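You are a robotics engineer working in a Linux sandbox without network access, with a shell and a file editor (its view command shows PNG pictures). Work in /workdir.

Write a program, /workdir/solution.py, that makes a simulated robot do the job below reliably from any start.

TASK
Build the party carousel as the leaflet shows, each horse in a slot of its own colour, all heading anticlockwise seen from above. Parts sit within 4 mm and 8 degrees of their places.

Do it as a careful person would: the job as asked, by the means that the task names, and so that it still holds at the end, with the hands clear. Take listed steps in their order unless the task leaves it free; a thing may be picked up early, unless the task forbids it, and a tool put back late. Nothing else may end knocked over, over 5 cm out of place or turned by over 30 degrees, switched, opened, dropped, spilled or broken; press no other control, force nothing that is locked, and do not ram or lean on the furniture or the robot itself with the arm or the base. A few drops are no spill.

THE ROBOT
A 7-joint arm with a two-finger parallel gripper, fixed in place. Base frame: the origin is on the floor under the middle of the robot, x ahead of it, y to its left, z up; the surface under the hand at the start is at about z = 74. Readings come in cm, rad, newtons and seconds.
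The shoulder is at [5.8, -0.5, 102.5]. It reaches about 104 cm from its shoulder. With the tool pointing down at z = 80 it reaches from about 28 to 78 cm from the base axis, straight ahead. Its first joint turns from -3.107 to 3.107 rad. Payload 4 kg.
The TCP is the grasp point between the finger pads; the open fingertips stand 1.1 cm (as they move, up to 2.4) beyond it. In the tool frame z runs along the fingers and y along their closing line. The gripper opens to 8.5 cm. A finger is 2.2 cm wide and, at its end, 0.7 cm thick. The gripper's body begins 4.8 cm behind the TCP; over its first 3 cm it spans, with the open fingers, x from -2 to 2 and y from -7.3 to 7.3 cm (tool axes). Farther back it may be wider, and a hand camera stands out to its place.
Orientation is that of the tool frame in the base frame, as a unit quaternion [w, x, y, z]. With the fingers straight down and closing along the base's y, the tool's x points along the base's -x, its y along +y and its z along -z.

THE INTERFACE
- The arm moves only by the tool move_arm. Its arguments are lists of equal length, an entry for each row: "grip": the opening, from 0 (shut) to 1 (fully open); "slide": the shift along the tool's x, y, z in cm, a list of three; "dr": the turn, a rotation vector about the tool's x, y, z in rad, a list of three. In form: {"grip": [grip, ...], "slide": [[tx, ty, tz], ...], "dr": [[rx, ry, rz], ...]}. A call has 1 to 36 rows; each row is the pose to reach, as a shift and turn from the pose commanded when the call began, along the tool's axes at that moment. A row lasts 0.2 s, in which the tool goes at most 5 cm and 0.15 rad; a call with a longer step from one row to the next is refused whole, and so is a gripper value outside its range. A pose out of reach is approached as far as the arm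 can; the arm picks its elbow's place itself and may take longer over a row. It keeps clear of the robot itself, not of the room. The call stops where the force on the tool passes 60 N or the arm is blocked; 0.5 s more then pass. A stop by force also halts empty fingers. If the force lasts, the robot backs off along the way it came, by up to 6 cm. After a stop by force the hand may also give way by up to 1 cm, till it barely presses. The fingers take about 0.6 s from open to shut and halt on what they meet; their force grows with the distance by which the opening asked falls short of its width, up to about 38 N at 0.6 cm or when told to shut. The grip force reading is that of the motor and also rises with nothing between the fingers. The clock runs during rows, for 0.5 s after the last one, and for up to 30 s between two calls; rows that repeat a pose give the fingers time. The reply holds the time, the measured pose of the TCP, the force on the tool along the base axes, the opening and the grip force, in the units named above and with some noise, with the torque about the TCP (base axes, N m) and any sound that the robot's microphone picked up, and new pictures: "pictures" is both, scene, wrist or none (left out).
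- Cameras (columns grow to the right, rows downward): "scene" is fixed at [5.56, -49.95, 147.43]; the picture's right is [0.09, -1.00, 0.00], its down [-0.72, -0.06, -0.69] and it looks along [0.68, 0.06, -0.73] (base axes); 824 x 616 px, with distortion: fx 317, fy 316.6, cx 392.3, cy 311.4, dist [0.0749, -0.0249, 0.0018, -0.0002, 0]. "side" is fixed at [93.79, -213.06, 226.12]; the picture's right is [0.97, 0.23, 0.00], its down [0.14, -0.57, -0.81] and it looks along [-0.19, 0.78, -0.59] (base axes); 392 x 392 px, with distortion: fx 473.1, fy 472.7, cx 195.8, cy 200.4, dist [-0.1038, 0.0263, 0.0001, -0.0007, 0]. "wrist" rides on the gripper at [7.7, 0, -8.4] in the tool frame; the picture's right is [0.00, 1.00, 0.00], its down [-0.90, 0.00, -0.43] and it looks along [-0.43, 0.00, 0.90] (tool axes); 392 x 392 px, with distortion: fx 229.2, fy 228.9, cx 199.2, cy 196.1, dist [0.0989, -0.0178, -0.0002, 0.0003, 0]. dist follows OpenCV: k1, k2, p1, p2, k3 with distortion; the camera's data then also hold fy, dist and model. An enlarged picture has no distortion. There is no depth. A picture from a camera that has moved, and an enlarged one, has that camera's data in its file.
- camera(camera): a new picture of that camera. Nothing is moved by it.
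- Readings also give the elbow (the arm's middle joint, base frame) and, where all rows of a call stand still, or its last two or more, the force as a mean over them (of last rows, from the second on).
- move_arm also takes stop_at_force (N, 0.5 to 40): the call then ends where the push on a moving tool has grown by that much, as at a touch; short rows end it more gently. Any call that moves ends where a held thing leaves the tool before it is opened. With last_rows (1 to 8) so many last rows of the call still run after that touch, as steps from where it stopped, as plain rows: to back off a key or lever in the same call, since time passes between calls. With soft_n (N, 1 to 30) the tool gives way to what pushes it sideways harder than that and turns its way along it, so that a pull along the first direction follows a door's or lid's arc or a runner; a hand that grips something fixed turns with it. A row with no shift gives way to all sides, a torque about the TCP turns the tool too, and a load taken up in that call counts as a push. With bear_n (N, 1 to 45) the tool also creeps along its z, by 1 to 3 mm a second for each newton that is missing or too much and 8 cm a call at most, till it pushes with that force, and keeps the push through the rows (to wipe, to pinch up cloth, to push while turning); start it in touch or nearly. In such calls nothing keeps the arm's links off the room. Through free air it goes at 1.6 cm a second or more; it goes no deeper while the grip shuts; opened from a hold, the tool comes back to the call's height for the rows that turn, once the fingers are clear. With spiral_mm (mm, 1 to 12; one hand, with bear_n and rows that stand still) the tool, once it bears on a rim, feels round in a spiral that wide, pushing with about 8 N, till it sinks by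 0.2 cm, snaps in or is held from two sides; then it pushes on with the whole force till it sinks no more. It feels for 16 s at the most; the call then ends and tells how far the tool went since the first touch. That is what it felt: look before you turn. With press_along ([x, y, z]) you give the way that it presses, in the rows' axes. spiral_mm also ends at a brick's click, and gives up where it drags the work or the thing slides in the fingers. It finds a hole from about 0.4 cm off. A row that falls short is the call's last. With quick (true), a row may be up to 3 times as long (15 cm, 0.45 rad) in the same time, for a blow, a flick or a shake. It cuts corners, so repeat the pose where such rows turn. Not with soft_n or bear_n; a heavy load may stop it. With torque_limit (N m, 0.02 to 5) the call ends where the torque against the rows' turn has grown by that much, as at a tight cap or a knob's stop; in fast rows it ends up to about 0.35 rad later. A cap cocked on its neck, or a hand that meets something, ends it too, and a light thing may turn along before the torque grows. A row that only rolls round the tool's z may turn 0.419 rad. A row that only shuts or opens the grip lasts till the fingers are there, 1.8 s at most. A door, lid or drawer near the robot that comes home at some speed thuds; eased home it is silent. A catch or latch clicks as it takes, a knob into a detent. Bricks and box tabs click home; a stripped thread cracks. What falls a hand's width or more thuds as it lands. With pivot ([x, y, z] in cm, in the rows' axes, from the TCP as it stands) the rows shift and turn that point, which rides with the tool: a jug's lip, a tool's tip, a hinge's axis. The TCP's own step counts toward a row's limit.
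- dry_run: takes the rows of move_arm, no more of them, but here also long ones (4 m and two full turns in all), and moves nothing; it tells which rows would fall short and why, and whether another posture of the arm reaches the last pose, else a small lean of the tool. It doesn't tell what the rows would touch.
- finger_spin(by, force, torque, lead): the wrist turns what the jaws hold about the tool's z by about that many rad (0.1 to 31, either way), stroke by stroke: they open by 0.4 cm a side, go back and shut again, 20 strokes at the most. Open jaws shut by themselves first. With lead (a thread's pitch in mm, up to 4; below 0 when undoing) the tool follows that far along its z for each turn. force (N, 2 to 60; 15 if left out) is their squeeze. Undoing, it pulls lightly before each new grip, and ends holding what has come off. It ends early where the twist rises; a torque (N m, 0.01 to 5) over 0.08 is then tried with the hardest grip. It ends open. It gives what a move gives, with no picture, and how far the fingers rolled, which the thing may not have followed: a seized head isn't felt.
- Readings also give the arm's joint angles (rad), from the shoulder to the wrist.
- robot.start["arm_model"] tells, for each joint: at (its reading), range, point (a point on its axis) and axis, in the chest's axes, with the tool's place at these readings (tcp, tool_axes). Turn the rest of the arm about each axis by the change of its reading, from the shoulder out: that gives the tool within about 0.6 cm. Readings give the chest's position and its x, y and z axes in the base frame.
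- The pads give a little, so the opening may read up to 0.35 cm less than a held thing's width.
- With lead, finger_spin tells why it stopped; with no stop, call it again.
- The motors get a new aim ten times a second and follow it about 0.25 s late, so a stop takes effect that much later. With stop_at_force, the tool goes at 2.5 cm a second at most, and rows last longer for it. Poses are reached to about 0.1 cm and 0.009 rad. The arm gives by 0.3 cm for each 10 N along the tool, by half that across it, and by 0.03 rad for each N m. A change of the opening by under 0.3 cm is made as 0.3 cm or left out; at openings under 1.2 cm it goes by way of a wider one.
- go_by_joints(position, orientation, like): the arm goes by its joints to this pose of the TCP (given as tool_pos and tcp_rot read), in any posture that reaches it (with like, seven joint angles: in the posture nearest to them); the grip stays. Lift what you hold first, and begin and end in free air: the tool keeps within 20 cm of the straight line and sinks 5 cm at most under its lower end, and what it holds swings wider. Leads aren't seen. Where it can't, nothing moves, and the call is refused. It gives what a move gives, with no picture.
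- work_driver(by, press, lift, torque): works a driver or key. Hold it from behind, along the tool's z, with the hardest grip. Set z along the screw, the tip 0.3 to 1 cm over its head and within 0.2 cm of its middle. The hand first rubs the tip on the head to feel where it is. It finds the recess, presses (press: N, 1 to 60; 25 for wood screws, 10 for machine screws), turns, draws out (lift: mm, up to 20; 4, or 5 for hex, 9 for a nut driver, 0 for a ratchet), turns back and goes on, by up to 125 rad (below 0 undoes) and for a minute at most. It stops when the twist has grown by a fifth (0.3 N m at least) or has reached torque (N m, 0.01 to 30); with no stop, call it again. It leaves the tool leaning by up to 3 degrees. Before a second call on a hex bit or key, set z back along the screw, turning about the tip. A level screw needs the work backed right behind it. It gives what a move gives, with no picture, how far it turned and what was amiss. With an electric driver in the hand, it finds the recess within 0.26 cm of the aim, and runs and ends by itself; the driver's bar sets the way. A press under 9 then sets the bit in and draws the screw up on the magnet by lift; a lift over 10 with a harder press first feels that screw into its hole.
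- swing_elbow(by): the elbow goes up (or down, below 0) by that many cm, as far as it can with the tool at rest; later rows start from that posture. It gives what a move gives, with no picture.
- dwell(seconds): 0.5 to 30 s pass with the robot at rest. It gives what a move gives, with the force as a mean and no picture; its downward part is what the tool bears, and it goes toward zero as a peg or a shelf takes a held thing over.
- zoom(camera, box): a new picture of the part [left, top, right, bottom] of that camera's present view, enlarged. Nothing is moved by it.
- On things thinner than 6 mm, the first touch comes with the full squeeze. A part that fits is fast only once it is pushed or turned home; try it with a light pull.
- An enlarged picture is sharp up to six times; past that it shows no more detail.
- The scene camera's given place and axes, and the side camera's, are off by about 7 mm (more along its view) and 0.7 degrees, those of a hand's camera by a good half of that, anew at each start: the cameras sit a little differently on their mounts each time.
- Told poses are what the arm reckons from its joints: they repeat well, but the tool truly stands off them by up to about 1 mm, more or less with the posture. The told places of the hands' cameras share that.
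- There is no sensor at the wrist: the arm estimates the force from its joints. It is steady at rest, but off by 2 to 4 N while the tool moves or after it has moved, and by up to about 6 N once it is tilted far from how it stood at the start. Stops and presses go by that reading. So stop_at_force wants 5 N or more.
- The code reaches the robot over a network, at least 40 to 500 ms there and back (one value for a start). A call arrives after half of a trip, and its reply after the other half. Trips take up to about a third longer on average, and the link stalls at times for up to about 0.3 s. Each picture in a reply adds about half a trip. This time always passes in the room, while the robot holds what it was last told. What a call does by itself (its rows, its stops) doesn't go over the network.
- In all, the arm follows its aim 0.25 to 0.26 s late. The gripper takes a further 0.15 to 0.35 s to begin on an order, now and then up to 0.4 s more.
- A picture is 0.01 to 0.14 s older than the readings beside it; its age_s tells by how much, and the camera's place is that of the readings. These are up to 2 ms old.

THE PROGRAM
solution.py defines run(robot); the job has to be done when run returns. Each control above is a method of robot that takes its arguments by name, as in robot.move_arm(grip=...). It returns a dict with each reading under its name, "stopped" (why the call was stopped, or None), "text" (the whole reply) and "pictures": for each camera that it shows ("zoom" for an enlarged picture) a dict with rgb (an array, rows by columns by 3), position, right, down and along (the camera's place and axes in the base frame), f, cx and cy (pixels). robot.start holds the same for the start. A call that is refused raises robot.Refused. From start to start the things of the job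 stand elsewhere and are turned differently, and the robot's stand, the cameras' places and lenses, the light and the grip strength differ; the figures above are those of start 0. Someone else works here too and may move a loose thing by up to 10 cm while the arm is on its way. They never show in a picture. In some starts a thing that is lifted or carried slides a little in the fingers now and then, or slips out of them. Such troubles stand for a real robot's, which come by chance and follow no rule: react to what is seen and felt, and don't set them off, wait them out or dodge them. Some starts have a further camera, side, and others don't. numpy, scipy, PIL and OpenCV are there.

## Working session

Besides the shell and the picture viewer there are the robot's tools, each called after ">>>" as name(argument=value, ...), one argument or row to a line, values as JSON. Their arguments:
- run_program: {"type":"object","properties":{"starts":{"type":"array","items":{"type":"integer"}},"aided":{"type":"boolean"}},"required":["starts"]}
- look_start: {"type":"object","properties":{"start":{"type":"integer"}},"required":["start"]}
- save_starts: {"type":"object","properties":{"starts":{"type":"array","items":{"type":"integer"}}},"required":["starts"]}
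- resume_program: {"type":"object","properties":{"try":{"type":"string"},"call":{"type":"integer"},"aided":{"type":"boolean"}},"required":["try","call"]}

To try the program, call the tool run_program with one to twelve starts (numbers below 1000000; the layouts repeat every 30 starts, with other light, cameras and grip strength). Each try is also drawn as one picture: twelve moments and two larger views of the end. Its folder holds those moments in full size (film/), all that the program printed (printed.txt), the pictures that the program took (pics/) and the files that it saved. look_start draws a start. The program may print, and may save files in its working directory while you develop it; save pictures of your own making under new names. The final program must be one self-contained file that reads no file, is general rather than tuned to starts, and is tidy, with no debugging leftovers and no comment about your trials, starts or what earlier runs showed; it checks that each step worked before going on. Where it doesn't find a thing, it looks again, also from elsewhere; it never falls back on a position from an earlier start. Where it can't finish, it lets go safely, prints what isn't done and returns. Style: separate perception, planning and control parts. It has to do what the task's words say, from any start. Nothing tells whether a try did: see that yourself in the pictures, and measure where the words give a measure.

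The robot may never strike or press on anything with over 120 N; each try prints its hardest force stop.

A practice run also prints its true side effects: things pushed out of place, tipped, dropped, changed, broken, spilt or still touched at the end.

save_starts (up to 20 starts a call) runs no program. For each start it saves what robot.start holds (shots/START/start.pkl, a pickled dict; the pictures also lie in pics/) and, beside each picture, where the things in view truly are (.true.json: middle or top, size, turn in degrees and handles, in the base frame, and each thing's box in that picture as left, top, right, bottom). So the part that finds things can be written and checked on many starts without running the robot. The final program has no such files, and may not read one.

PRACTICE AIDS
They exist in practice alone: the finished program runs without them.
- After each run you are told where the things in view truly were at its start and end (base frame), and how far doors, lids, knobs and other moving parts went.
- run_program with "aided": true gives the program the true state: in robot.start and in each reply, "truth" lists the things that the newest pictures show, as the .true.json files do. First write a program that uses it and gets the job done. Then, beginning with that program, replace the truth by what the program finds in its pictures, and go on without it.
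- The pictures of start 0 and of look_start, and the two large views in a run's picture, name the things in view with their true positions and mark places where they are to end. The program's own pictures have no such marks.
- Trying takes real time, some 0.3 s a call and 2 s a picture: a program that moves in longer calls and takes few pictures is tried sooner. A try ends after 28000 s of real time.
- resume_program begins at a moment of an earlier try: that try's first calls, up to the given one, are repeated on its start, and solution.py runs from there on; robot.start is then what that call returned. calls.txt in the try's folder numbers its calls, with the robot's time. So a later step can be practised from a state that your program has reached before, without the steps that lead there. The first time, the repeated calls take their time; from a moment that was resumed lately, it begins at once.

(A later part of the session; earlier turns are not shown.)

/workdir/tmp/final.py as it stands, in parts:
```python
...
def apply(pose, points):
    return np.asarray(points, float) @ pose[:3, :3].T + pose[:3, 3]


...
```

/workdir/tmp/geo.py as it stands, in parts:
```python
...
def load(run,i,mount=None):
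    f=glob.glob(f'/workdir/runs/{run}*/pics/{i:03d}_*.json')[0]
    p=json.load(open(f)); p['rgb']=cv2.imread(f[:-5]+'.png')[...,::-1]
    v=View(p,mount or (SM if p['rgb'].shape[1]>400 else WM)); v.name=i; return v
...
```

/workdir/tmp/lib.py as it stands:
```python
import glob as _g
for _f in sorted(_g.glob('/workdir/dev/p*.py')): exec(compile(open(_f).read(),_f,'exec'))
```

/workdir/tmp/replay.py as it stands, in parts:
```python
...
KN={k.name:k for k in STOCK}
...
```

```bash
cd /workdir; cat dev/p9_job.py; cat tmp/inject.py tmp/harness.py tmp/s1.py
```

```text
# =============================================================================
# The job: taking parts and seating them
# =============================================================================

# The leaflet's steps: a part, what it goes on and where.
STEPS = [(COLUMN, BASE, COLUMN_SEAT),
         *[(HORSES[colour], BASE, slot) for slot, colour in zip(SLOTS, SLOT_COLOURS)],
         (DECK, COLUMN, DECK_SEAT),
         *[(JAR, DECK, ring) for ring in RINGS[::2] + RINGS[1::2]],
         (POST, COLUMN, POST_SEAT), (CANOPY, POST, CANOPY_SEAT), (FLAG, CANOPY, FLAG_SEAT)]

# Where to try a part that meets the rim of its seat: shifts along x and y, and a turn.
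FEELERS = [(0, 0, 0), (0, 0, 0), (0.13, 0, 0.05), (-0.13, 0, -0.05), (0, 0.13, 0.1), (0, -0.13, -0.1)]


def centred(hold, grasp):
    """A part's pose in the tool frame once the pads have drawn it into line with the planned grasp."""
    planned = inverse(grasp.tool)
    swing = turn_vector(hold[:3, :3] @ planned[:3, :3].T)[1]
    pinch = np.array([0, 0, fingertip(grasp.hold.width) - 0.8])
    shift = (apply(hold @ grasp.tool, pinch) - pinch) * [1, 0, 1]
    return nudged(planned, np.array([*shift, 0, swing, 0]), pinch)


def overlap(grasp):
    """How far a part could slide along its axis before its hold leaves the pads."""
    tips = apply(grasp.tool, oblong(1.1, 0, fingertip(grasp.hold.width)))
    return min(grasp.hold.high - tips[:, 2].min() - 0.1, 2.3)


class Builder:
    """Takes one part after another and puts it into its seat."""

    def __init__(self, robot):
        self.arm = Arm(robot)
        self.kinematics = self.arm.kinematics
        self.cameras = Cameras(robot, self.arm)
        self.tabletop = Tabletop()
        self.scout = Scout(self.arm, self.cameras, self.tabletop)
        self.held = self.grasp = self.first_grasp = self.origin = None

    def planner(self, handled):
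        return Planner(self.kinematics, self.tabletop, handled)

    def loose(self, kind):
        """The parts of a kind that are not on the carousel yet, those nearest to the shoulder first."""
        parts = [thing for thing in self.tabletop.of_kind(kind) if thing.root.kind is not BASE]
        return sorted(parts, key=lambda thing: np.linalg.norm(thing.middle - self.kinematics.shoulder))

    def approach(self, part, goal):
        """Brings the open hand before a part and has a close look. Gives the grasp to take it by, or None."""
        grasp = None
        for looks in range(4):
            grasp = self.planner(part).choose_grasp(part, self.arm.aim, goal)
            if grasp is None:
                break
            before = backed_off(part.pose @ grasp.tool)
            self.arm.grip = grasp.opening
            if looks and close(self.arm.aim, before):
                break
            self.scout.go(before)
            self.arm.lift_elbow()
            self.scout.confirm(part)
        return grasp

    def take(self, part, grasp):
        """Closes the fingers on a part that the hand stands before, and lifts it clear."""
        tool, width = part.pose @ grasp.tool, grasp.hold.width
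        tolerance = 0.06 * (grasp.opening - width)
        self.arm.steer(backed_off(tool, 4.5), 2 * tolerance)
        if not self.scout.still_there(part):
            self.arm.move(backed_off(self.arm.aim, 3))
            raise Setback(f"the {part.kind.name} has moved")
        tool = part.pose @ grasp.tool
        part.shunned.append(tool)
        if not self.arm.feel(self.arm.biased(tool), 0.5, 8):
            self.arm.move(backed_off(self.arm.aim))
            raise Setback(f"the fingers met something beside the {part.kind.name}")
        self.arm.steer(tool, tolerance)
        hold = inverse(self.arm.pose) @ part.pose
        self.arm.set_grip(0)
        NOTE("grip", part, self.arm.opening, part.pose, tool)
        self.held, self.grasp, self.origin = part, grasp._replace(tool=inverse(centred(hold, grasp))), part.pose
        self.first_grasp = self.grasp
        if not width - 0.35 < self.arm.opening < width + 0.25:
            self.let_go()
            raise Setback(f"the fingers did not close properly on the {part.kind.name}")
        lift = 2.0 if part.support is None else 3.0
        part.support, part.clarity, part.extent, part.shunned = None, 0.0, 0, []
        self.arm.feel(shifted(self.arm.aim, UP * lift), 0.5, 20)
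        self.check_hold()

    def fetch(self, kind, goal):
        """Gets a part of a kind into the hand, so held that it can go to its goal."""
        if not self.loose(kind):
            self.scout.search([kind])
        for part in self.loose(kind):
            grasp = self.approach(part, goal)
            if grasp:
                return self.take(part, grasp)
        for part in self.loose(kind):
            for detour in self.planner(part).detours(part, self.arm.aim, goal):
                grasp = self.approach(part, detour)
                if grasp:
                    self.take(part, grasp)
                    self.deliver(detour)
                    raise Setback(f"the {kind.name} first had to be put where it can be taken")
        raise Setback(f"no {kind.name} can be taken")

    def let_go(self):
        self.arm.set_grip(self.grasp.opening)
        self.held = None
        self.arm.move(backed_off(self.arm.aim), 1.5)

    def check_hold(self):
        """Notes where the held part is now, or that it has left the fingers."""
        part = self.held
        part.pose = self.arm.pose @ inverse(self.grasp.tool)
        if self.arm.opening < self.grasp.hold.width - 0.4:
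            NOTE("dropped", part, part.pose, self.arm.opening)
            self.held = None
            self.tabletop.forget(part)
            raise Setback(f"the {part.kind.name} slipped out of the fingers")

    def carry(self, pose):
        """Brings the held part to a pose."""
        skin = apply(inverse(self.grasp.tool), self.held.kind.skin)
        load = np.c_[skin, np.full(len(skin), 0.2)][::len(skin) // 300 + 1]
        legs = self.planner(self.held).route(self.arm.aim, pose @ self.grasp.tool, self.grasp.hold.width, load)
        if legs is None:
            raise Setback(f"no clear way for the {self.held.kind.name}")
        try:
            self.arm.travel(legs, 3.0)
        finally:
            self.check_hold()

    def measure(self, support):
        """Fits the held part and what it is to go on to views that show both."""
        tabletop, part, tool = self.tabletop, self.held, self.arm.pose
        self.check_hold()
        wrist, *aside = views = [self.cameras.shoot("wrist"), *self.cameras.close_up("scene", part.pose[:3, 3], 11)]
        mounts = [view.loosen(0.3) for view in aside]
        if support and part.kind in (DECK, CANOPY):
            support = support.support
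        members, fits = tabletop.borne_by(support) if support else [], []
        for swings in ((0,), (-0.48, -0.32, -0.16, -0.08, 0.08, 0.16, 0.32, 0.48)):
            pose = slipped_pose(wrist, part.kind, part.pose, tool, overlap(self.grasp), swings, tabletop.bodies([part]))
            guesses = [held_guess(part.kind, pose, tool, self.grasp.hold.closings is None)]
            guesses += [seated_guess(tabletop.whole(support))] if support else []
            fit(views, guesses, tabletop.bodies([part, *members]), (0.35, 0.2, 0.1, 0.05), mounts, 400)
            fits.append((guesses[0].agreement - 0.08 * len(fits), guesses))
            if guesses[0].agreement > 0.42:
                break
        held, *under = max(fits, key=lambda one: one[0])[1]
        NOTE("measure", part, held, *under, (held.pose - part.pose)[:3, 3], gap(held.pose, part.pose)[1] * 57.3)
        if held.agreement < 0.25:
            raise Setback(f"the {part.kind.name} could not be made out in the hand")
        self.grasp, part.pose = self.grasp._replace(tool=inverse(held.pose) @ tool), held.pose
        for guess in under:
            if guess.agreement > 0.25:
                tabletop.relocate(support, guess.pose)
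            elif guess.count > 60:
                self.scout.follow(support.root, [wrist, self.cameras.shoot("scene")])

    def find_hole(self):
        """Shows the post's underside to the scene camera and notes how its square hole is turned."""
        showings = self.planner(self.held).showings(self.grasp, self.arm.aim, self.cameras.first["scene"])
        for tool in itertools.islice(showings, 4):
            self.carry(tool @ inverse(self.grasp.tool))
            for view in self.cameras.close_up("scene", self.held.pose[:3, 3], 5):
                guess = held_guess(POST, self.held.pose, self.arm.pose, True)
                fit([view], [guess], [], (1.5, 0.8, 0.4, 0.2, 0.1, 0.05), [view.loosen(0.6)])
                angle, plainness = hole_turn(view, guess.pose)
                NOTE("hole", self.held, guess, angle * 57.3, plainness)
                if guess.agreement > 0.3 and plainness > 0.4:
                    self.grasp = self.grasp._replace(tool=frame(yaw=-angle) @ self.grasp.tool)
                    return
        raise Setback("the hole under the post could not be made out")

    def hover(self, goal):
        """Brings the held part over its goal and sees how it lies in the fingers. Gives the option to put it at."""
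        part = self.held
        for looks in range(4):
            choice = self.planner(part).choose_place(self.grasp, self.arm.aim, goal, leeway=0.4)
            if choice is None:
                break
            over = shifted(goal.place(choice[0]), UP * (goal.depth + HOVER))
            if looks and close(part.pose, over):
                return choice[0]
            self.carry(over)
            self.arm.lift_elbow()
            self.measure(goal.support)
        raise Setback(f"no room for the hand where the {part.kind.name} is to go")

    def lower(self, goal, option):
        """Lines the held part up and lowers it home, feeling for the way in where it meets a rim."""
        part = self.held
        for x, y, yaw in FEELERS:
            self.arm.steer(shifted(goal.place(option), UP * (goal.depth + 0.5)) @ self.grasp.tool, 0.15)
            self.measure(goal.support)
            place = goal.place(option) @ frame((x, y, 0), yaw=yaw * (part.kind is POST))
            over = shifted(place, UP * (goal.depth + 0.25))
            self.arm.steer(over @ self.grasp.tool, 0.04, inverse(self.grasp.tool)[:3, 3])
            NOTE("before", part, place, self.arm.pose @ inverse(self.grasp.tool))
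            slid = (self.arm.pose @ (inverse(self.first_grasp.tool) - inverse(self.grasp.tool)))[2, 3]
            self.arm.feel(shifted(self.arm.aim, -UP * (goal.depth + 0.4 + max(slid, 0))), 0.2, 8)
            self.check_hold()
            NOTE("after", part, place, part.pose)
            if part.pose[2, 3] - place[2, 3] < np.clip(0.4 * goal.depth, 0.35, 0.55):
                return
            self.arm.move(shifted(self.arm.aim, UP * (over[2, 3] + 0.35 - part.pose[2, 3])), 0.5)
        raise Setback(f"the {part.kind.name} does not go home")

    def deliver(self, goal):
        """Puts the held part at a goal, lets go and checks how it sits. Gives the part."""
        part, option = self.held, self.hover(goal)
        self.lower(goal, option)
        part.pose = goal.place(option)
        self.let_go()
        if not self.scout.check_placed(part, goal.support):
            raise Setback(f"the {part.kind.name} does not sit properly")
        return part

    def put_aside(self):
        """Gets rid of the held part: at a safe place, or failing that on whatever lies below it."""
        for goal in self.planner(self.held).refuges(self.held, self.origin):
            try:
                self.deliver(goal)
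            except Setback:
                pass
            if self.held is None:
                return
        part = self.held
        self.arm.feel(shifted(self.arm.aim, UP * (TABLE_TOP - 1 - part.skin[:, 2].min())), 0.5, 6)
        self.let_go()
        self.tabletop.forget(part)

    def persist(self, step, *arguments):
        """Has several goes at a step, if need be, with the hand free at the start of each."""
        for goes_left in reversed(range(7)):
            try:
                return step(*arguments)
            except (Setback, self.arm.robot.Refused) as setback:
                print(f"Setback: {setback}.")
                if self.held:
                    self.put_aside()
                if not goes_left:
                    raise

    def install(self, kind, support, seat):
        """Gets a part of a kind into a seat. Gives the part."""
        goal = seat_goal(kind, support, seat)
        self.scout.find_lost()
        self.fetch(kind, goal)
        if kind is POST:
            self.find_hole()
        return self.deliver(goal)

    def withdraw(self):
        """Takes the hand up and away from the carousel."""
        above = shifted(self.arm.aim, UP * max(LOOKOUT_HEIGHT - self.arm.aim[2, 3], 3))
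        self.arm.feel(self.kinematics.within_reach(above, 0.5), 1.5, 15)

    def build(self):
        """Goes through the leaflet. Gives the steps that are not done."""
        steps = list(STEPS)
        try:
            self.persist(self.scout.survey)
            NOTE("stock", None, *[kind.name for kind in self.tabletop.lacking()])
            built = {BASE: self.tabletop.things[0]}
            while steps:
                kind, support, seat = steps[0]
                built[kind] = self.persist(self.install, kind, built[support], seat)
                steps.pop(0)
        except (Setback, self.arm.robot.Refused):
            pass
        self.withdraw()
        return steps


def run(robot):
    undone = Builder(robot).build()
    if undone:
        print("Not done:", ", ".join(f"{kind.name} on the {support.name}" for kind, support, _ in undone) + ".")
    else:
        print("The carousel is built.")
"""practice only: makes a carried part fall, to exercise the recovery"""
import harness,lib,os,time
from lib import *
rng=np.random.default_rng([os.getpid(),int(time.time()*1e3)%100000])
ARMED=[None]
def install(proxy_cls=harness.Proxy):
    def move_arm(s,**kw):
        raw=s.__getattr__('move_arm'); n=len(kw['grip'])
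        if ARMED[0] is None or n<6: return raw(**kw)
        k=int(np.clip(ARMED[0]*n,2,n-4)); ARMED[0]=None
        w=s.last['opening']; m=min(k+4,n)
        kw=dict(grip=[0.0]*k+[min((w+0.7)/8.5,1)]*(m-k),slide=kw['slide'][:m],dr=kw['dr'][:m])
        raw(**kw); z=[[0,0,0]]*3
        r=dict(raw(grip=[0.0]*3,slide=z,dr=z)); r['stopped']='the held thing left the tool'
        harness.note('INJECT',None,k,n); return r
    proxy_cls.move_arm=move_arm
def collect(robot):
    from replay import snap
    import pickle
    install(); B=Builder(robot); W=B.tabletop; B.persist(B.scout.survey); built={BASE:W.things[0]}; D=[]; broken=False
    last=rng.choice([COLUMN,DECK,POST,POST,CANOPY,FLAG,FLAG],1)[0]
    for kind,support,seat in STEPS:
        drop=broken or kind is last or (kind in HORSES.values() and rng.random()<0.6) or (kind is JAR and rng.random()<0.6)
        broken|=kind is last
        if not drop:
            try: built[kind]=B.persist(B.install,kind,built[support],seat)
            except Setback: broken|=kind.name not in('jar',) and 'horse' not in kind.name; built[kind]=Thing(kind,built[support].pose@seat.pose,built[support])
            continue
        built[kind]=Thing(kind,built[support].pose@seat.pose,built[support])
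        goal=seat_goal(kind,built[support],seat)
        try:
            B.fetch(kind,goal); part=B.held
            ARMED[0]=rng.uniform(0.05,0.85); B.hover(goal)
        except Setback as e:
            harness.note('PRINT',None,e); ARMED[0]=None
            if B.held: B.put_aside(); continue
            if not W.lost: continue
        W.lost.clear(); STOCK[kind]-=1; rec=dict(snap(B),kind=kind.name,from_=part.pose.copy(),shots=[]); B.arm.grip=WIDEST
        for roll in (0.6,2.2,3.8,5.4):
            try:
                pose=B.scout.lookout(part.middle,roll,TABLE_TOP+27)
                if Planner(B.kinematics,W).room([pose],WIDEST)<ROOMY: pose=B.scout.lookout(part.middle,roll)
                B.scout.go(pose)
            except Setback: continue
            B.cameras.shoot('wrist'); rec['shots'].append(robot.n)
        B.cameras.shoot('scene'); rec['scene']=robot.n
        B.cameras.close_up('scene',np.r_[part.middle[:2],77],18); rec['zoom']=robot.n
        D.append(rec); pickle.dump(D,open('drops.pkl','wb'))
"""dev harness: logs calls, prints notes"""
import sys,pickle,time,traceback; sys.path.insert(0,'/workdir/tmp')
import lib
from lib import *
np.set_printoptions(precision=2,suppress=True,linewidth=200)
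class Proxy:
    def __init__(s,robot,logf):
        s._r=robot; s.start=robot.start; s.Refused=robot.Refused; s._f=logf; s.n=0; s.last=robot.start; s.truth={}
        pickle.dump(('start',{},robot.start),logf)
    def __getattr__(s,name):
        def call(**kw):
            r=getattr(s._r,name)(**kw); s.n+=1
            pickle.dump((name,kw,r),s._f); s._f.flush()
            if 'tool_pos' in r: s.last=r
            if r.get('stopped'): note('STOP',None,str(r['stopped'])[:90],np.array(r['force']))
            return r
        return call
ROBOT=None; OUT=None
def fmt(x):
    if isinstance(x,Guess): return '<%.2f n%d %s>'%(x.agreement,x.count,(x.amounts@x.freedoms*[1,1,1,57.3,57.3,57.3]).round(2) if len(x.amounts) else '')
    if isinstance(x,np.ndarray) and x.shape==(4,4): return '%s%s'%(x[:3,3].round(2),(turn_vector(x[:3,:3])*57.3).round(1))
    if isinstance(x,(float,np.floating)): return '%.2f'%x
    return str(x)
def note(tag,thing,*a):
    OUT.write(' '.join(['#%d t%.0f c%.0f'%(ROBOT.n,ROBOT.last['t'],time.process_time()),tag,thing.kind.name if thing else '']+[fmt(x) for x in a])+'\n'); OUT.flush()
lib.NOTE=note
def go(robot,main=None):
    global ROBOT,OUT
    OUT=open('notes.txt','w'); ROBOT=Proxy(robot,open('log.pkl','wb'))
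    lib.print=lambda *a:(note('PRINT',None,*a),print(*a))
    try: (main or lib.run)(ROBOT)
    except Exception: note('EXC',None,traceback.format_exc()); print(traceback.format_exc()[-700:])
from replay import *
import time
np.set_printoptions(precision=2,suppress=True,linewidth=200)
def sample(k):
    S=pickle.load(open('/workdir/tmp/drops/%03d.pkl'%k,'rb'))
    B=restore([('start',{},S['start'])],dict(S,n=0)); V=[]
    for n,P,r in S['pics']:
        B.arm.reading=r
        for c,p in P.items(): V.append(B.cameras.view('wrist' if c=='wrist' else 'scene',p)); V[-1].name=c
    return S,B,V
if __name__=='__main__':
  for k in eval(sys.argv[1]):
    S,B,V=sample(k); t=S['truth']; kind=KN[S['kind']]; W=B.tabletop
    if not t or t['centre'][2]<70: continue
    V=[v for v in V if v.name!='scene' or V[-1].name!='zoom']
    t0=time.time(); T=Traces(V,kind,W,S['from_'][:3,3]); t1=time.time(); leads=T.leads(6); t2=time.time()
    G=[free_fit(best_views(V,apply(p,kind.mesh.centre),5),kind,p,W.bodies(),0.4,0.15) for p in leads]; t3=time.time()
    def e(p): return '%.1f/%d'%(np.linalg.norm(apply(p,kind.mesh.centre)-t['centre']),abs(lean_of(p)*57.3-t.get('tilt',0)))
    b=max(G,key=lambda g:g.agreement) if G else None
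    ok=b and np.linalg.norm(apply(b.pose,kind.mesh.centre)-t['centre'])<0.45 and abs(lean_of(b.pose)*57.3-t.get('tilt',0))<7
    print(k,S['kind'],'OK ' if ok else 'BAD',b and '%.2f n%d %s'%(b.agreement,b.count,e(b.pose)),'|',' '.join('%s(%.2f)>%s:%.2f'%(e(p),T.score(apply(p,T.anchor),p[:3,:3]),e(g.pose),g.agreement) for p,g in zip(leads[:4],G)),'| %.0f %.0f %.0f'%(t1-t0,t2-t1,t3-t2),flush=True)
```

```bash
cd /workdir; cat tmp/dr.py tmp/replay.py tmp/lib.py tmp/n.py tmp/rl.py tmp/build.py; ls runs | tail -30; ls; python3 -c "
import json
d=json.load(open('shots/0/pics/000_scene.true.json'))
for t in (d if isinstance(d,list) else d.get('things',d)): print(t)
" | cut -c1-260
```

```text
"""packs the drop samples: state, pictures, truth"""
from replay import *
np.set_printoptions(precision=1,suppress=True,linewidth=200)
TN={'column':'striped column','deck':'carousel deck','jar':'favour jar','post':'upper post','canopy':'striped canopy','flag':'carousel flag'}
if __name__=='__main__':
  OUT=[]
  for d in sorted(glob.glob('/workdir/runs/%s*/drops.pkl'%sys.argv[1])):
    run=d.split('/')[-2]; L=readlog(run); D=pickle.load(open(d,'rb')); earlier=[]
    for rec in D:
        name=TN.get(rec['kind'],rec['kind']); T={}
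        for i in rec['shots']+[rec['scene']]:
            for t in L[i][2].get('truth') or []: T[(t['name'],tuple(np.round(t['centre'],0)))]=t
        known=[apply(p,KN[n].mesh.centre) for n,p,_ in rec['things'] if n==rec['kind']]+[c for n,c in earlier if n==name]
        c=[t for t in T.values() if t['name']==name]
        c.sort(key=lambda t:-min([np.linalg.norm(k-t['centre']) for k in known],default=99))
        t=c[0] if c and min([np.linalg.norm(k-c[0]['centre']) for k in known],default=99)>1 else None
        if t: earlier.append((name,np.array(t['centre'])))
        def pack(i): return (L[i][0],L[i][2]['pictures'],[l[2] for l in L[:i+1] if 'tool_pos' in l[2]][-1])
        rd=lambda r:{k:v for k,v in r.items() if k not in('pictures','truth','text')}
        S=dict(rec,run=run,truth=t,all=list(T.values()),start=L[0][2],pics=[(a,b,rd(r)) for a,b,r in map(pack,rec['shots']+sorted({rec['scene'],rec['zoom']}))])
        k=len(glob.glob('/workdir/tmp/drops/*.pkl')); pickle.dump(S,open('/workdir/tmp/drops/%03d.pkl'%k,'wb'))
        print(k,run[-3:],rec['kind'],'from',rec['from_'][:3,3],len(rec['shots']),t and (t['centre'],t.get('tilt',0),round(float(np.linalg.norm(np.array(t['centre'][:2])-rec['from_'][:2,3])),1)))
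"""replays a log with the code as it is; dumps the state before each measure"""
from rl import *
import lib,copy,os
KN={k.name:k for k in STOCK}
class End(BaseException): pass
class Replay:
    class Refused(Exception): pass
    def __init__(s,L): s.L=L; s.start=L[0][2]; s.n=0
    def __getattr__(s,name):
        def call(**kw):
            s.n+=1
            if s.n>=len(s.L) or s.L[s.n][0]!=name: raise End('%d %s'%(s.n,name))
            return s.L[s.n][2]
        return call
def snap(B):
    W=B.tabletop; ix=lambda t:None if t is None or t not in W.things else W.things.index(t)
    return dict(things=[(t.kind.name,t.pose.copy(),ix(t.support)) for t in W.things],edge=W.edge.points[W.edge.vertices],held=ix(B.held),
      grasp=B.grasp and (B.grasp.tool.copy(),tuple(B.grasp.hold),B.grasp.opening),origin=B.origin,aim=B.arm.aim.copy(),grip=B.arm.grip,n=B.arm.robot.n,
      mounts={k:(m.twist.copy(),m.white) for k,m in B.cameras.mounts.items()})
def restore(L,S):
    R=Replay(L); B=Builder(R); R.n=S['n']; W=B.tabletop
    W.things=[Thing(KN[n],p) for n,p,_ in S['things']]
    for t,(_,_,i) in zip(W.things,S['things']): t.support=None if i is None else W.things[i]
    W.edge=ConvexHull(S['edge']); B.held=None if S['held'] is None else W.things[S['held']]
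    if S['grasp']: B.grasp=Grasp(S['grasp'][0],Hold(*S['grasp'][1]),S['grasp'][2],0)
    B.origin=S['origin']; B.arm.aim=S['aim']; B.arm.grip=S['grip']; B.arm.reading=[l[2] for l in L[:R.n+1] if 'tool_pos' in l[2]][-1]
    for k,(t,w) in S['mounts'].items(): B.cameras.mounts[k].twist[:]=t; B.cameras.mounts[k].white=w
    return B
if __name__=='__main__':
  lib.NOTE=lambda *a:0; lib.print=lambda *a:0; m0=Builder.measure; t0=Builder.take
  for run in sys.argv[1:]:
    L=readlog(run); D=[]
    def measure(s,support,slack,*a):
        D.append(dict(snap(s),what='measure',support=None if support is None else s.tabletop.things.index(support),slack=slack)); return m0(s,support,slack,*a)
    Builder.measure=measure
    try: lib.run(Replay(L))
    except (End,Setback) as e: print(run,'ended',e)
    pickle.dump(D,open('/workdir/tmp/states_%s.pkl'%run,'wb')); print(run,len(D),flush=True)
import glob as _g
for _f in sorted(_g.glob('/workdir/dev/p*.py')): exec(compile(open(_f).read(),_f,'exec'))
"""summary of the notes of a run: only what is unusual"""
import sys,glob,re
for d in sorted(glob.glob('/workdir/runs/%s*'%sys.argv[1])):
    try: L=open(d+'/notes.txt').read().split('\n')
    except FileNotFoundError: continue
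    print('==',d.split('/')[-1],'seated',sum(' seated ' in l for l in L),'lowerings',sum(' before ' in l for l in L),[l for l in L if l.startswith('#')][-1].split(' ')[:3])
    for l in L:
        a=[float(x) for x in re.findall(r'<(\d\.\d\d) n',l)]; w=l.split(' ')
        if len(w)<4 or not l.startswith('#'): continue
        odd=w[3] in('STOP','gone','found','PRINT','EXC','dropped') or (w[3]=='stock' and len(l.split())>4) or (a and a[0]<0.42)
        if w[3]=='follow' and int(w[0][1:])>30: odd=True
        if w[3]=='measure':
            v=[float(x) for x in re.findall(r'\[([^\]]*)\]',l)[-1].split()]
            odd|=max(map(abs,v[:3]))>0.35 or float(w[-1])>4 or (len(a)>1 and a[1]<0.35)
        l=l.replace('the force on the tool changed by as much as was asked; the commanded','force').replace(' 0. 0. 0.]',']')
        if odd: print('  ',re.sub(r' +',' ',l)[:200])
"""reads a run's log"""
from geo import *
def readlog(run):
    d=glob.glob('/workdir/runs/%s*'%run)[0]; f=open(d+'/log.pkl','rb'); L=[]
    while True:
        try: L.append(pickle.load(f))
        except EOFError: return L
if __name__=='__main__':
    L=readlog(sys.argv[1]); a,b=int(sys.argv[2]),int(sys.argv[3]); ims=[];lab=[]
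    for i in range(a,min(b+1,len(L))):
        for c,p in (L[i][2].get('pictures') or {}).items():
            if len(sys.argv)>6 and c not in sys.argv[6]: continue
            ims.append(np.ascontiguousarray(p['rgb'][...,::-1])); lab.append('%d %s'%(i,c))
    mont(ims,int(sys.argv[4]),int(sys.argv[5]),labels=lab); print(len(ims))
"""joins the parts into one file, without the NOTE lines"""
import glob,re,sys
src=''.join(open(f).read() for f in sorted(glob.glob('/workdir/dev/p*.py')))
src=re.sub(r'^ *NOTE\(.*\n','',src,flags=re.M); src=re.sub(r'\n{4,}','\n\n\n',src)
compile(src,'s','exec'); open(sys.argv[1] if len(sys.argv)>1 else '/workdir/solution.py','w').write(src)
print(len(src.split('\n')),'lines; long:',[i+1 for i,l in enumerate(src.split('\n')) if len(l)>120])
014_start7
014_start9
015_start10
015_start11
015_start12
015_start14
015_start15
015_start18
015_start19
015_start20
015_start5
015_start8
016_start51
016_start52
016_start53
016_start54
016_start55
016_start56
016_start58
016_start59
017_start100
017_start101
017_start102
017_start103
017_start104
017_start105
017_start106
017_start107
017_start108
017_start109
dev
pics
runs
shots
solution.py
start0
tmp
{'name': 'carousel base', 'centre': [44.0, -25.0, 75.8], 'size': [21.0, 21.0, 3.5], 'yaw': -90.0, 'tilt': 0, 'foot_top_z': [74.0, 77.5], 'box': [260, 355, 349, 434]}
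{'name': 'pink horse', 'centre': [39.5, 3.4, 79.6], 'size': [5.9, 0.6, 9.2], 'yaw': -96.0, 'tilt': 0, 'foot_top_z': [75.0, 84.2], 'box': [161, 377, 189, 399]}
{'name': 'blue horse', 'centre': [34.2, 13.0, 79.6], 'size': [5.9, 0.6, 9.2], 'yaw': -96.0, 'tilt': 0, 'foot_top_z': [75.0, 84.2], 'box': [101, 397, 133, 418]}
{'name': 'green horse', 'centre': [32.2, -4.9, 79.6], 'size': [5.9, 0.6, 9.2], 'yaw': -96.0, 'tilt': 0, 'foot_top_z': [75.0, 84.2], 'box': [179, 412, 209, 432]}
{'name': 'pink horse', 'centre': [38.5, -5.6, 79.6], 'size': [5.9, 0.6, 9.2], 'yaw': -96.0, 'tilt': 0, 'foot_top_z': [75.0, 84.2], 'box': [198, 385, 226, 405]}
{'name': 'blue horse', 'centre': [40.5, 12.3, 79.6], 'size': [5.9, 0.6, 9.2], 'yaw': -96.0, 'tilt': 0, 'foot_top_z': [75.0, 84.2], 'box': [124, 371, 155, 392]}
{'name': 'green horse', 'centre': [33.2, 4.1, 79.6], 'size': [5.9, 0.6, 9.2], 'yaw': -96.0, 'tilt': 0, 'foot_top_z': [75.0, 84.2], 'box': [140, 405, 170, 425]}
{'name': 'striped column', 'centre': [66.8, -40.6, 81.0], 'size': [3.6, 3.6, 14.0], 'yaw': -111.0, 'tilt': 0, 'foot_top_z': [74.0, 88.0], 'box': [371, 292, 384, 331]}
{'name': 'carousel deck', 'centre': [41.5, -51.7, 74.9], 'size': [19.5, 19.5, 1.9], 'yaw': -12.0, 'tilt': 0, 'foot_top_z': [74.0, 75.9], 'box': [369, 374, 453, 454]}
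{'name': 'favour jar', 'centre': [66.6, 9.7, 76.1], 'size': [3.4, 3.4, 4.2], 'yaw': -79.0, 'tilt': 0, 'foot_top_z': [74.0, 78.2], 'box': [202, 305, 220, 322]}
{'name': 'favour jar', 'centre': [50.2, 8.2, 76.1], 'size': [3.4, 3.4, 4.2], 'yaw': -167.0, 'tilt': 0, 'foot_top_z': [74.0, 78.2], 'box': [175, 349, 197, 368]}
{'name': 'favour jar', 'centre': [64.6, -18.3, 76.1], 'size': [3.4, 3.4, 4.2], 'yaw': -119.0, 'tilt': 0, 'foot_top_z': [74.0, 78.2], 'box': [295, 316, 310, 332]}
{'name': 'favour jar', 'centre': [58.1, 10.2, 76.1], 'size': [3.4, 3.4, 4.2], 'yaw': 172.0, 'tilt': 0, 'foot_top_z': [74.0, 78.2], 'box': [185, 326, 204, 344]}
{'name': 'upper post', 'centre': [67.0, -61.5, 77.4], 'size': [3.6, 3.6, 6.9], 'yaw': -114.0, 'tilt': 0, 'foot_top_z': [74.0, 80.9], 'box': [442, 316, 457, 337]}
{'name': 'striped canopy', 'centre': [56.7, -4.8, 76.2], 'size': [13.8, 13.8, 4.4], 'yaw': 92.0, 'tilt': 0, 'foot_top_z': [74.0, 78.4], 'box': [221, 327, 275, 368]}
{'name': 'carousel flag', 'centre': [62.1, -26.5, 77.0], 'size': [3.6, 1.8, 6.0], 'yaw': 104.0, 'tilt': 0, 'foot_top_z': [74.0, 80.0], 'box': [320, 323, 335, 338]}
```

```bash
cd /workdir/tmp; cat > s2.py <<'EOF'
from s1 import *
for k in range(84):
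    S=pickle.load(open('/workdir/tmp/drops/%03d.pkl'%k,'rb')); t=S['truth']
    if not t: print(k,S['kind'],None); continue
    c=np.array(t['centre']); near=sorted((np.linalg.norm(apply(p,KN[n].skin)-c,axis=1).min(),n) for n,p,_ in S['things'])[0]
    base=S['things'][0][1][:3,3]
    print(k,S['kind'],'z%.1f'%(c[2]-74),'t%d'%t.get('tilt',0),'rb%.0f'%np.linalg.norm((c-base)[:2]),'far%.0f'%np.linalg.norm((c-S['from_'][:3,3])[:2]),'%s %.1f'%(near[1][:6],near[0]),end=' | ' if k%2==0 else '\n')
EOF
OMP_NUM_THREADS=1 python3 s2.py
```

```text
0 blue horse z5.6 t0 rb40 far3 rack 3.2 | 1 pink horse z0.7 t86 rb21 far21 holder 2.6
2 blue horse z3.1 t56 rb14 far7 base 3.8 | 3 green horse z6.4 t0 rb7 far0 base 3.5
4 jar z-72.3 t89 rb26 far22 base 74.9 | 5 jar None
6 jar None
7 post None
8 canopy z2.2 t180 rb30 far24 leafle 7.9 | 9 flag z0.6 t90 rb18 far10 base 7.0
10 pink horse z6.4 t0 rb9 far2 base 3.4 | 11 green horse z3.4 t69 rb17 far15 deck 2.4
12 pink horse z1.5 t74 rb21 far8 canopy 0.7 | 13 blue horse z1.0 t83 rb35 far7 rack 2.2
14 green horse z0.6 t100 rb30 far9 rack 3.8 | 15 jar z2.1 t0 rb46 far12 rack 5.6
16 jar z1.7 t89 rb22 far16 rack 2.1 | 17 jar z1.7 t89 rb26 far20 leafle 6.0
18 flag z0.6 t90 rb31 far8 leafle 8.7 | 19 blue horse z1.7 t76 rb11 far9 base 0.8
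20 green horse z5.0 t126 rb3 far3 column 1.1 | 21 pink horse z6.4 t1 rb3 far4 column 1.6
22 green horse z2.0 t68 rb12 far5 rack 1.9 | 23 jar z1.7 t89 rb45 far5 rack 5.7
24 jar z2.0 t80 rb18 far7 canopy 2.2 | 25 jar z2.1 t0 rb25 far2 leafle 6.7
26 flag z0.6 t90 rb38 far14 holder 9.4 | 27 column z1.8 t90 rb17 far17 deck 2.9
28 pink horse z6.4 t0 rb7 far0 base 3.4 | 29 blue horse z6.4 t1 rb7 far0 base 3.4
30 green horse z1.6 t86 rb13 far8 rack 0.6 | 31 pink horse z0.8 t90 rb15 far1 rack 2.5
32 blue horse z1.3 t78 rb14 far3 base 3.5 | 33 green horse z1.2 t81 rb15 far8 canopy 2.2
34 deck z0.9 t0 rb29 far0 holder 16.3 | 35 jar z2.1 t75 rb18 far4 canopy 3.7
36 jar z2.1 t0 rb17 far3 canopy 5.9 | 37 jar z1.7 t89 rb28 far27 holder 9.3
38 jar z2.1 t0 rb46 far2 rack 14.4 | 39 post z1.8 t90 rb55 far20 holder 27.5
40 canopy z4.3 t19 rb17 far8 base 7.5 | 41 flag z0.6 t90 rb18 far8 base 7.5
42 blue horse z5.6 t0 rb34 far6 rack 3.5 | 43 pink horse z1.2 t102 rb14 far7 base 3.7
44 jar z2.1 t0 rb19 far3 canopy 6.9 | 45 post z-72.2 t90 rb54 far65 base 85.0
46 canopy z2.2 t0 rb26 far4 rack 12.3 | 47 flag z0.6 t90 rb15 far7 base 4.4
48 pink horse z6.4 t0 rb7 far0 base 3.4 | 49 green horse z6.4 t1 rb7 far0 base 3.4
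50 blue horse z2.1 t66 rb28 far7 rack 1.1 | 51 green horse z0.3 t90 rb13 far8 base 2.7
52 deck z0.9 t180 rb23 far23 holder 8.4 | 53 jar z1.7 t89 rb34 far17 rack 1.6
54 jar z2.1 t0 rb37 far2 jar 5.7 | 55 jar z2.1 t0 rb39 far0 canopy 7.1
56 jar z3.5 t89 rb5 far6 base 1.7 | 57 post z18.3 t29 rb2 far2 column 2.5
58 canopy z6.6 t49 rb13 far13 base 5.4 | 59 flag z2.5 t90 rb3 far3 base 0.7
60 green horse z5.6 t1 rb27 far4 rack 3.5 | 61 deck z6.4 t35 rb15 far8 base 6.5
62 jar None
63 jar z2.1 t0 rb15 far10 canopy 3.4
64 jar z2.1 t0 rb14 far4 canopy 2.5 | 65 jar z2.1 t0 rb38 far8 rack 9.7
66 post None
67 canopy z2.2 t0 rb25 far3 rack 11.3
68 flag z0.6 t90 rb13 far5 base 2.7 | 69 pink horse z0.3 t90 rb16 far8 base 5.7
70 blue horse z0.3 t90 rb16 far9 rack 3.0 | 71 green horse z6.4 t0 rb7 far0 base 3.4
72 pink horse z5.6 t1 rb25 far9 rack 3.5 | 73 blue horse z2.8 t99 rb4 far4 base 1.0
74 green horse z1.5 t105 rb12 far5 base 1.1 | 75 jar z2.1 t0 rb22 far7 canopy 2.9
76 jar z2.1 t0 rb48 far10 leafle 8.5 | 77 flag z0.6 t90 rb19 far19 holder 2.0
78 green horse z3.3 t87 rb4 far3 base 1.5 | 79 jar z1.7 t89 rb37 far8 canopy 3.7
80 jar z2.1 t0 rb49 far2 rack 4.9 | 81 jar z1.7 t89 rb45 far6 leafle 10.6
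82 canopy z20.2 t0 rb0 far0 post 0.5 | 83 flag z0.6 t90 rb25 far2 holder 3.0
```

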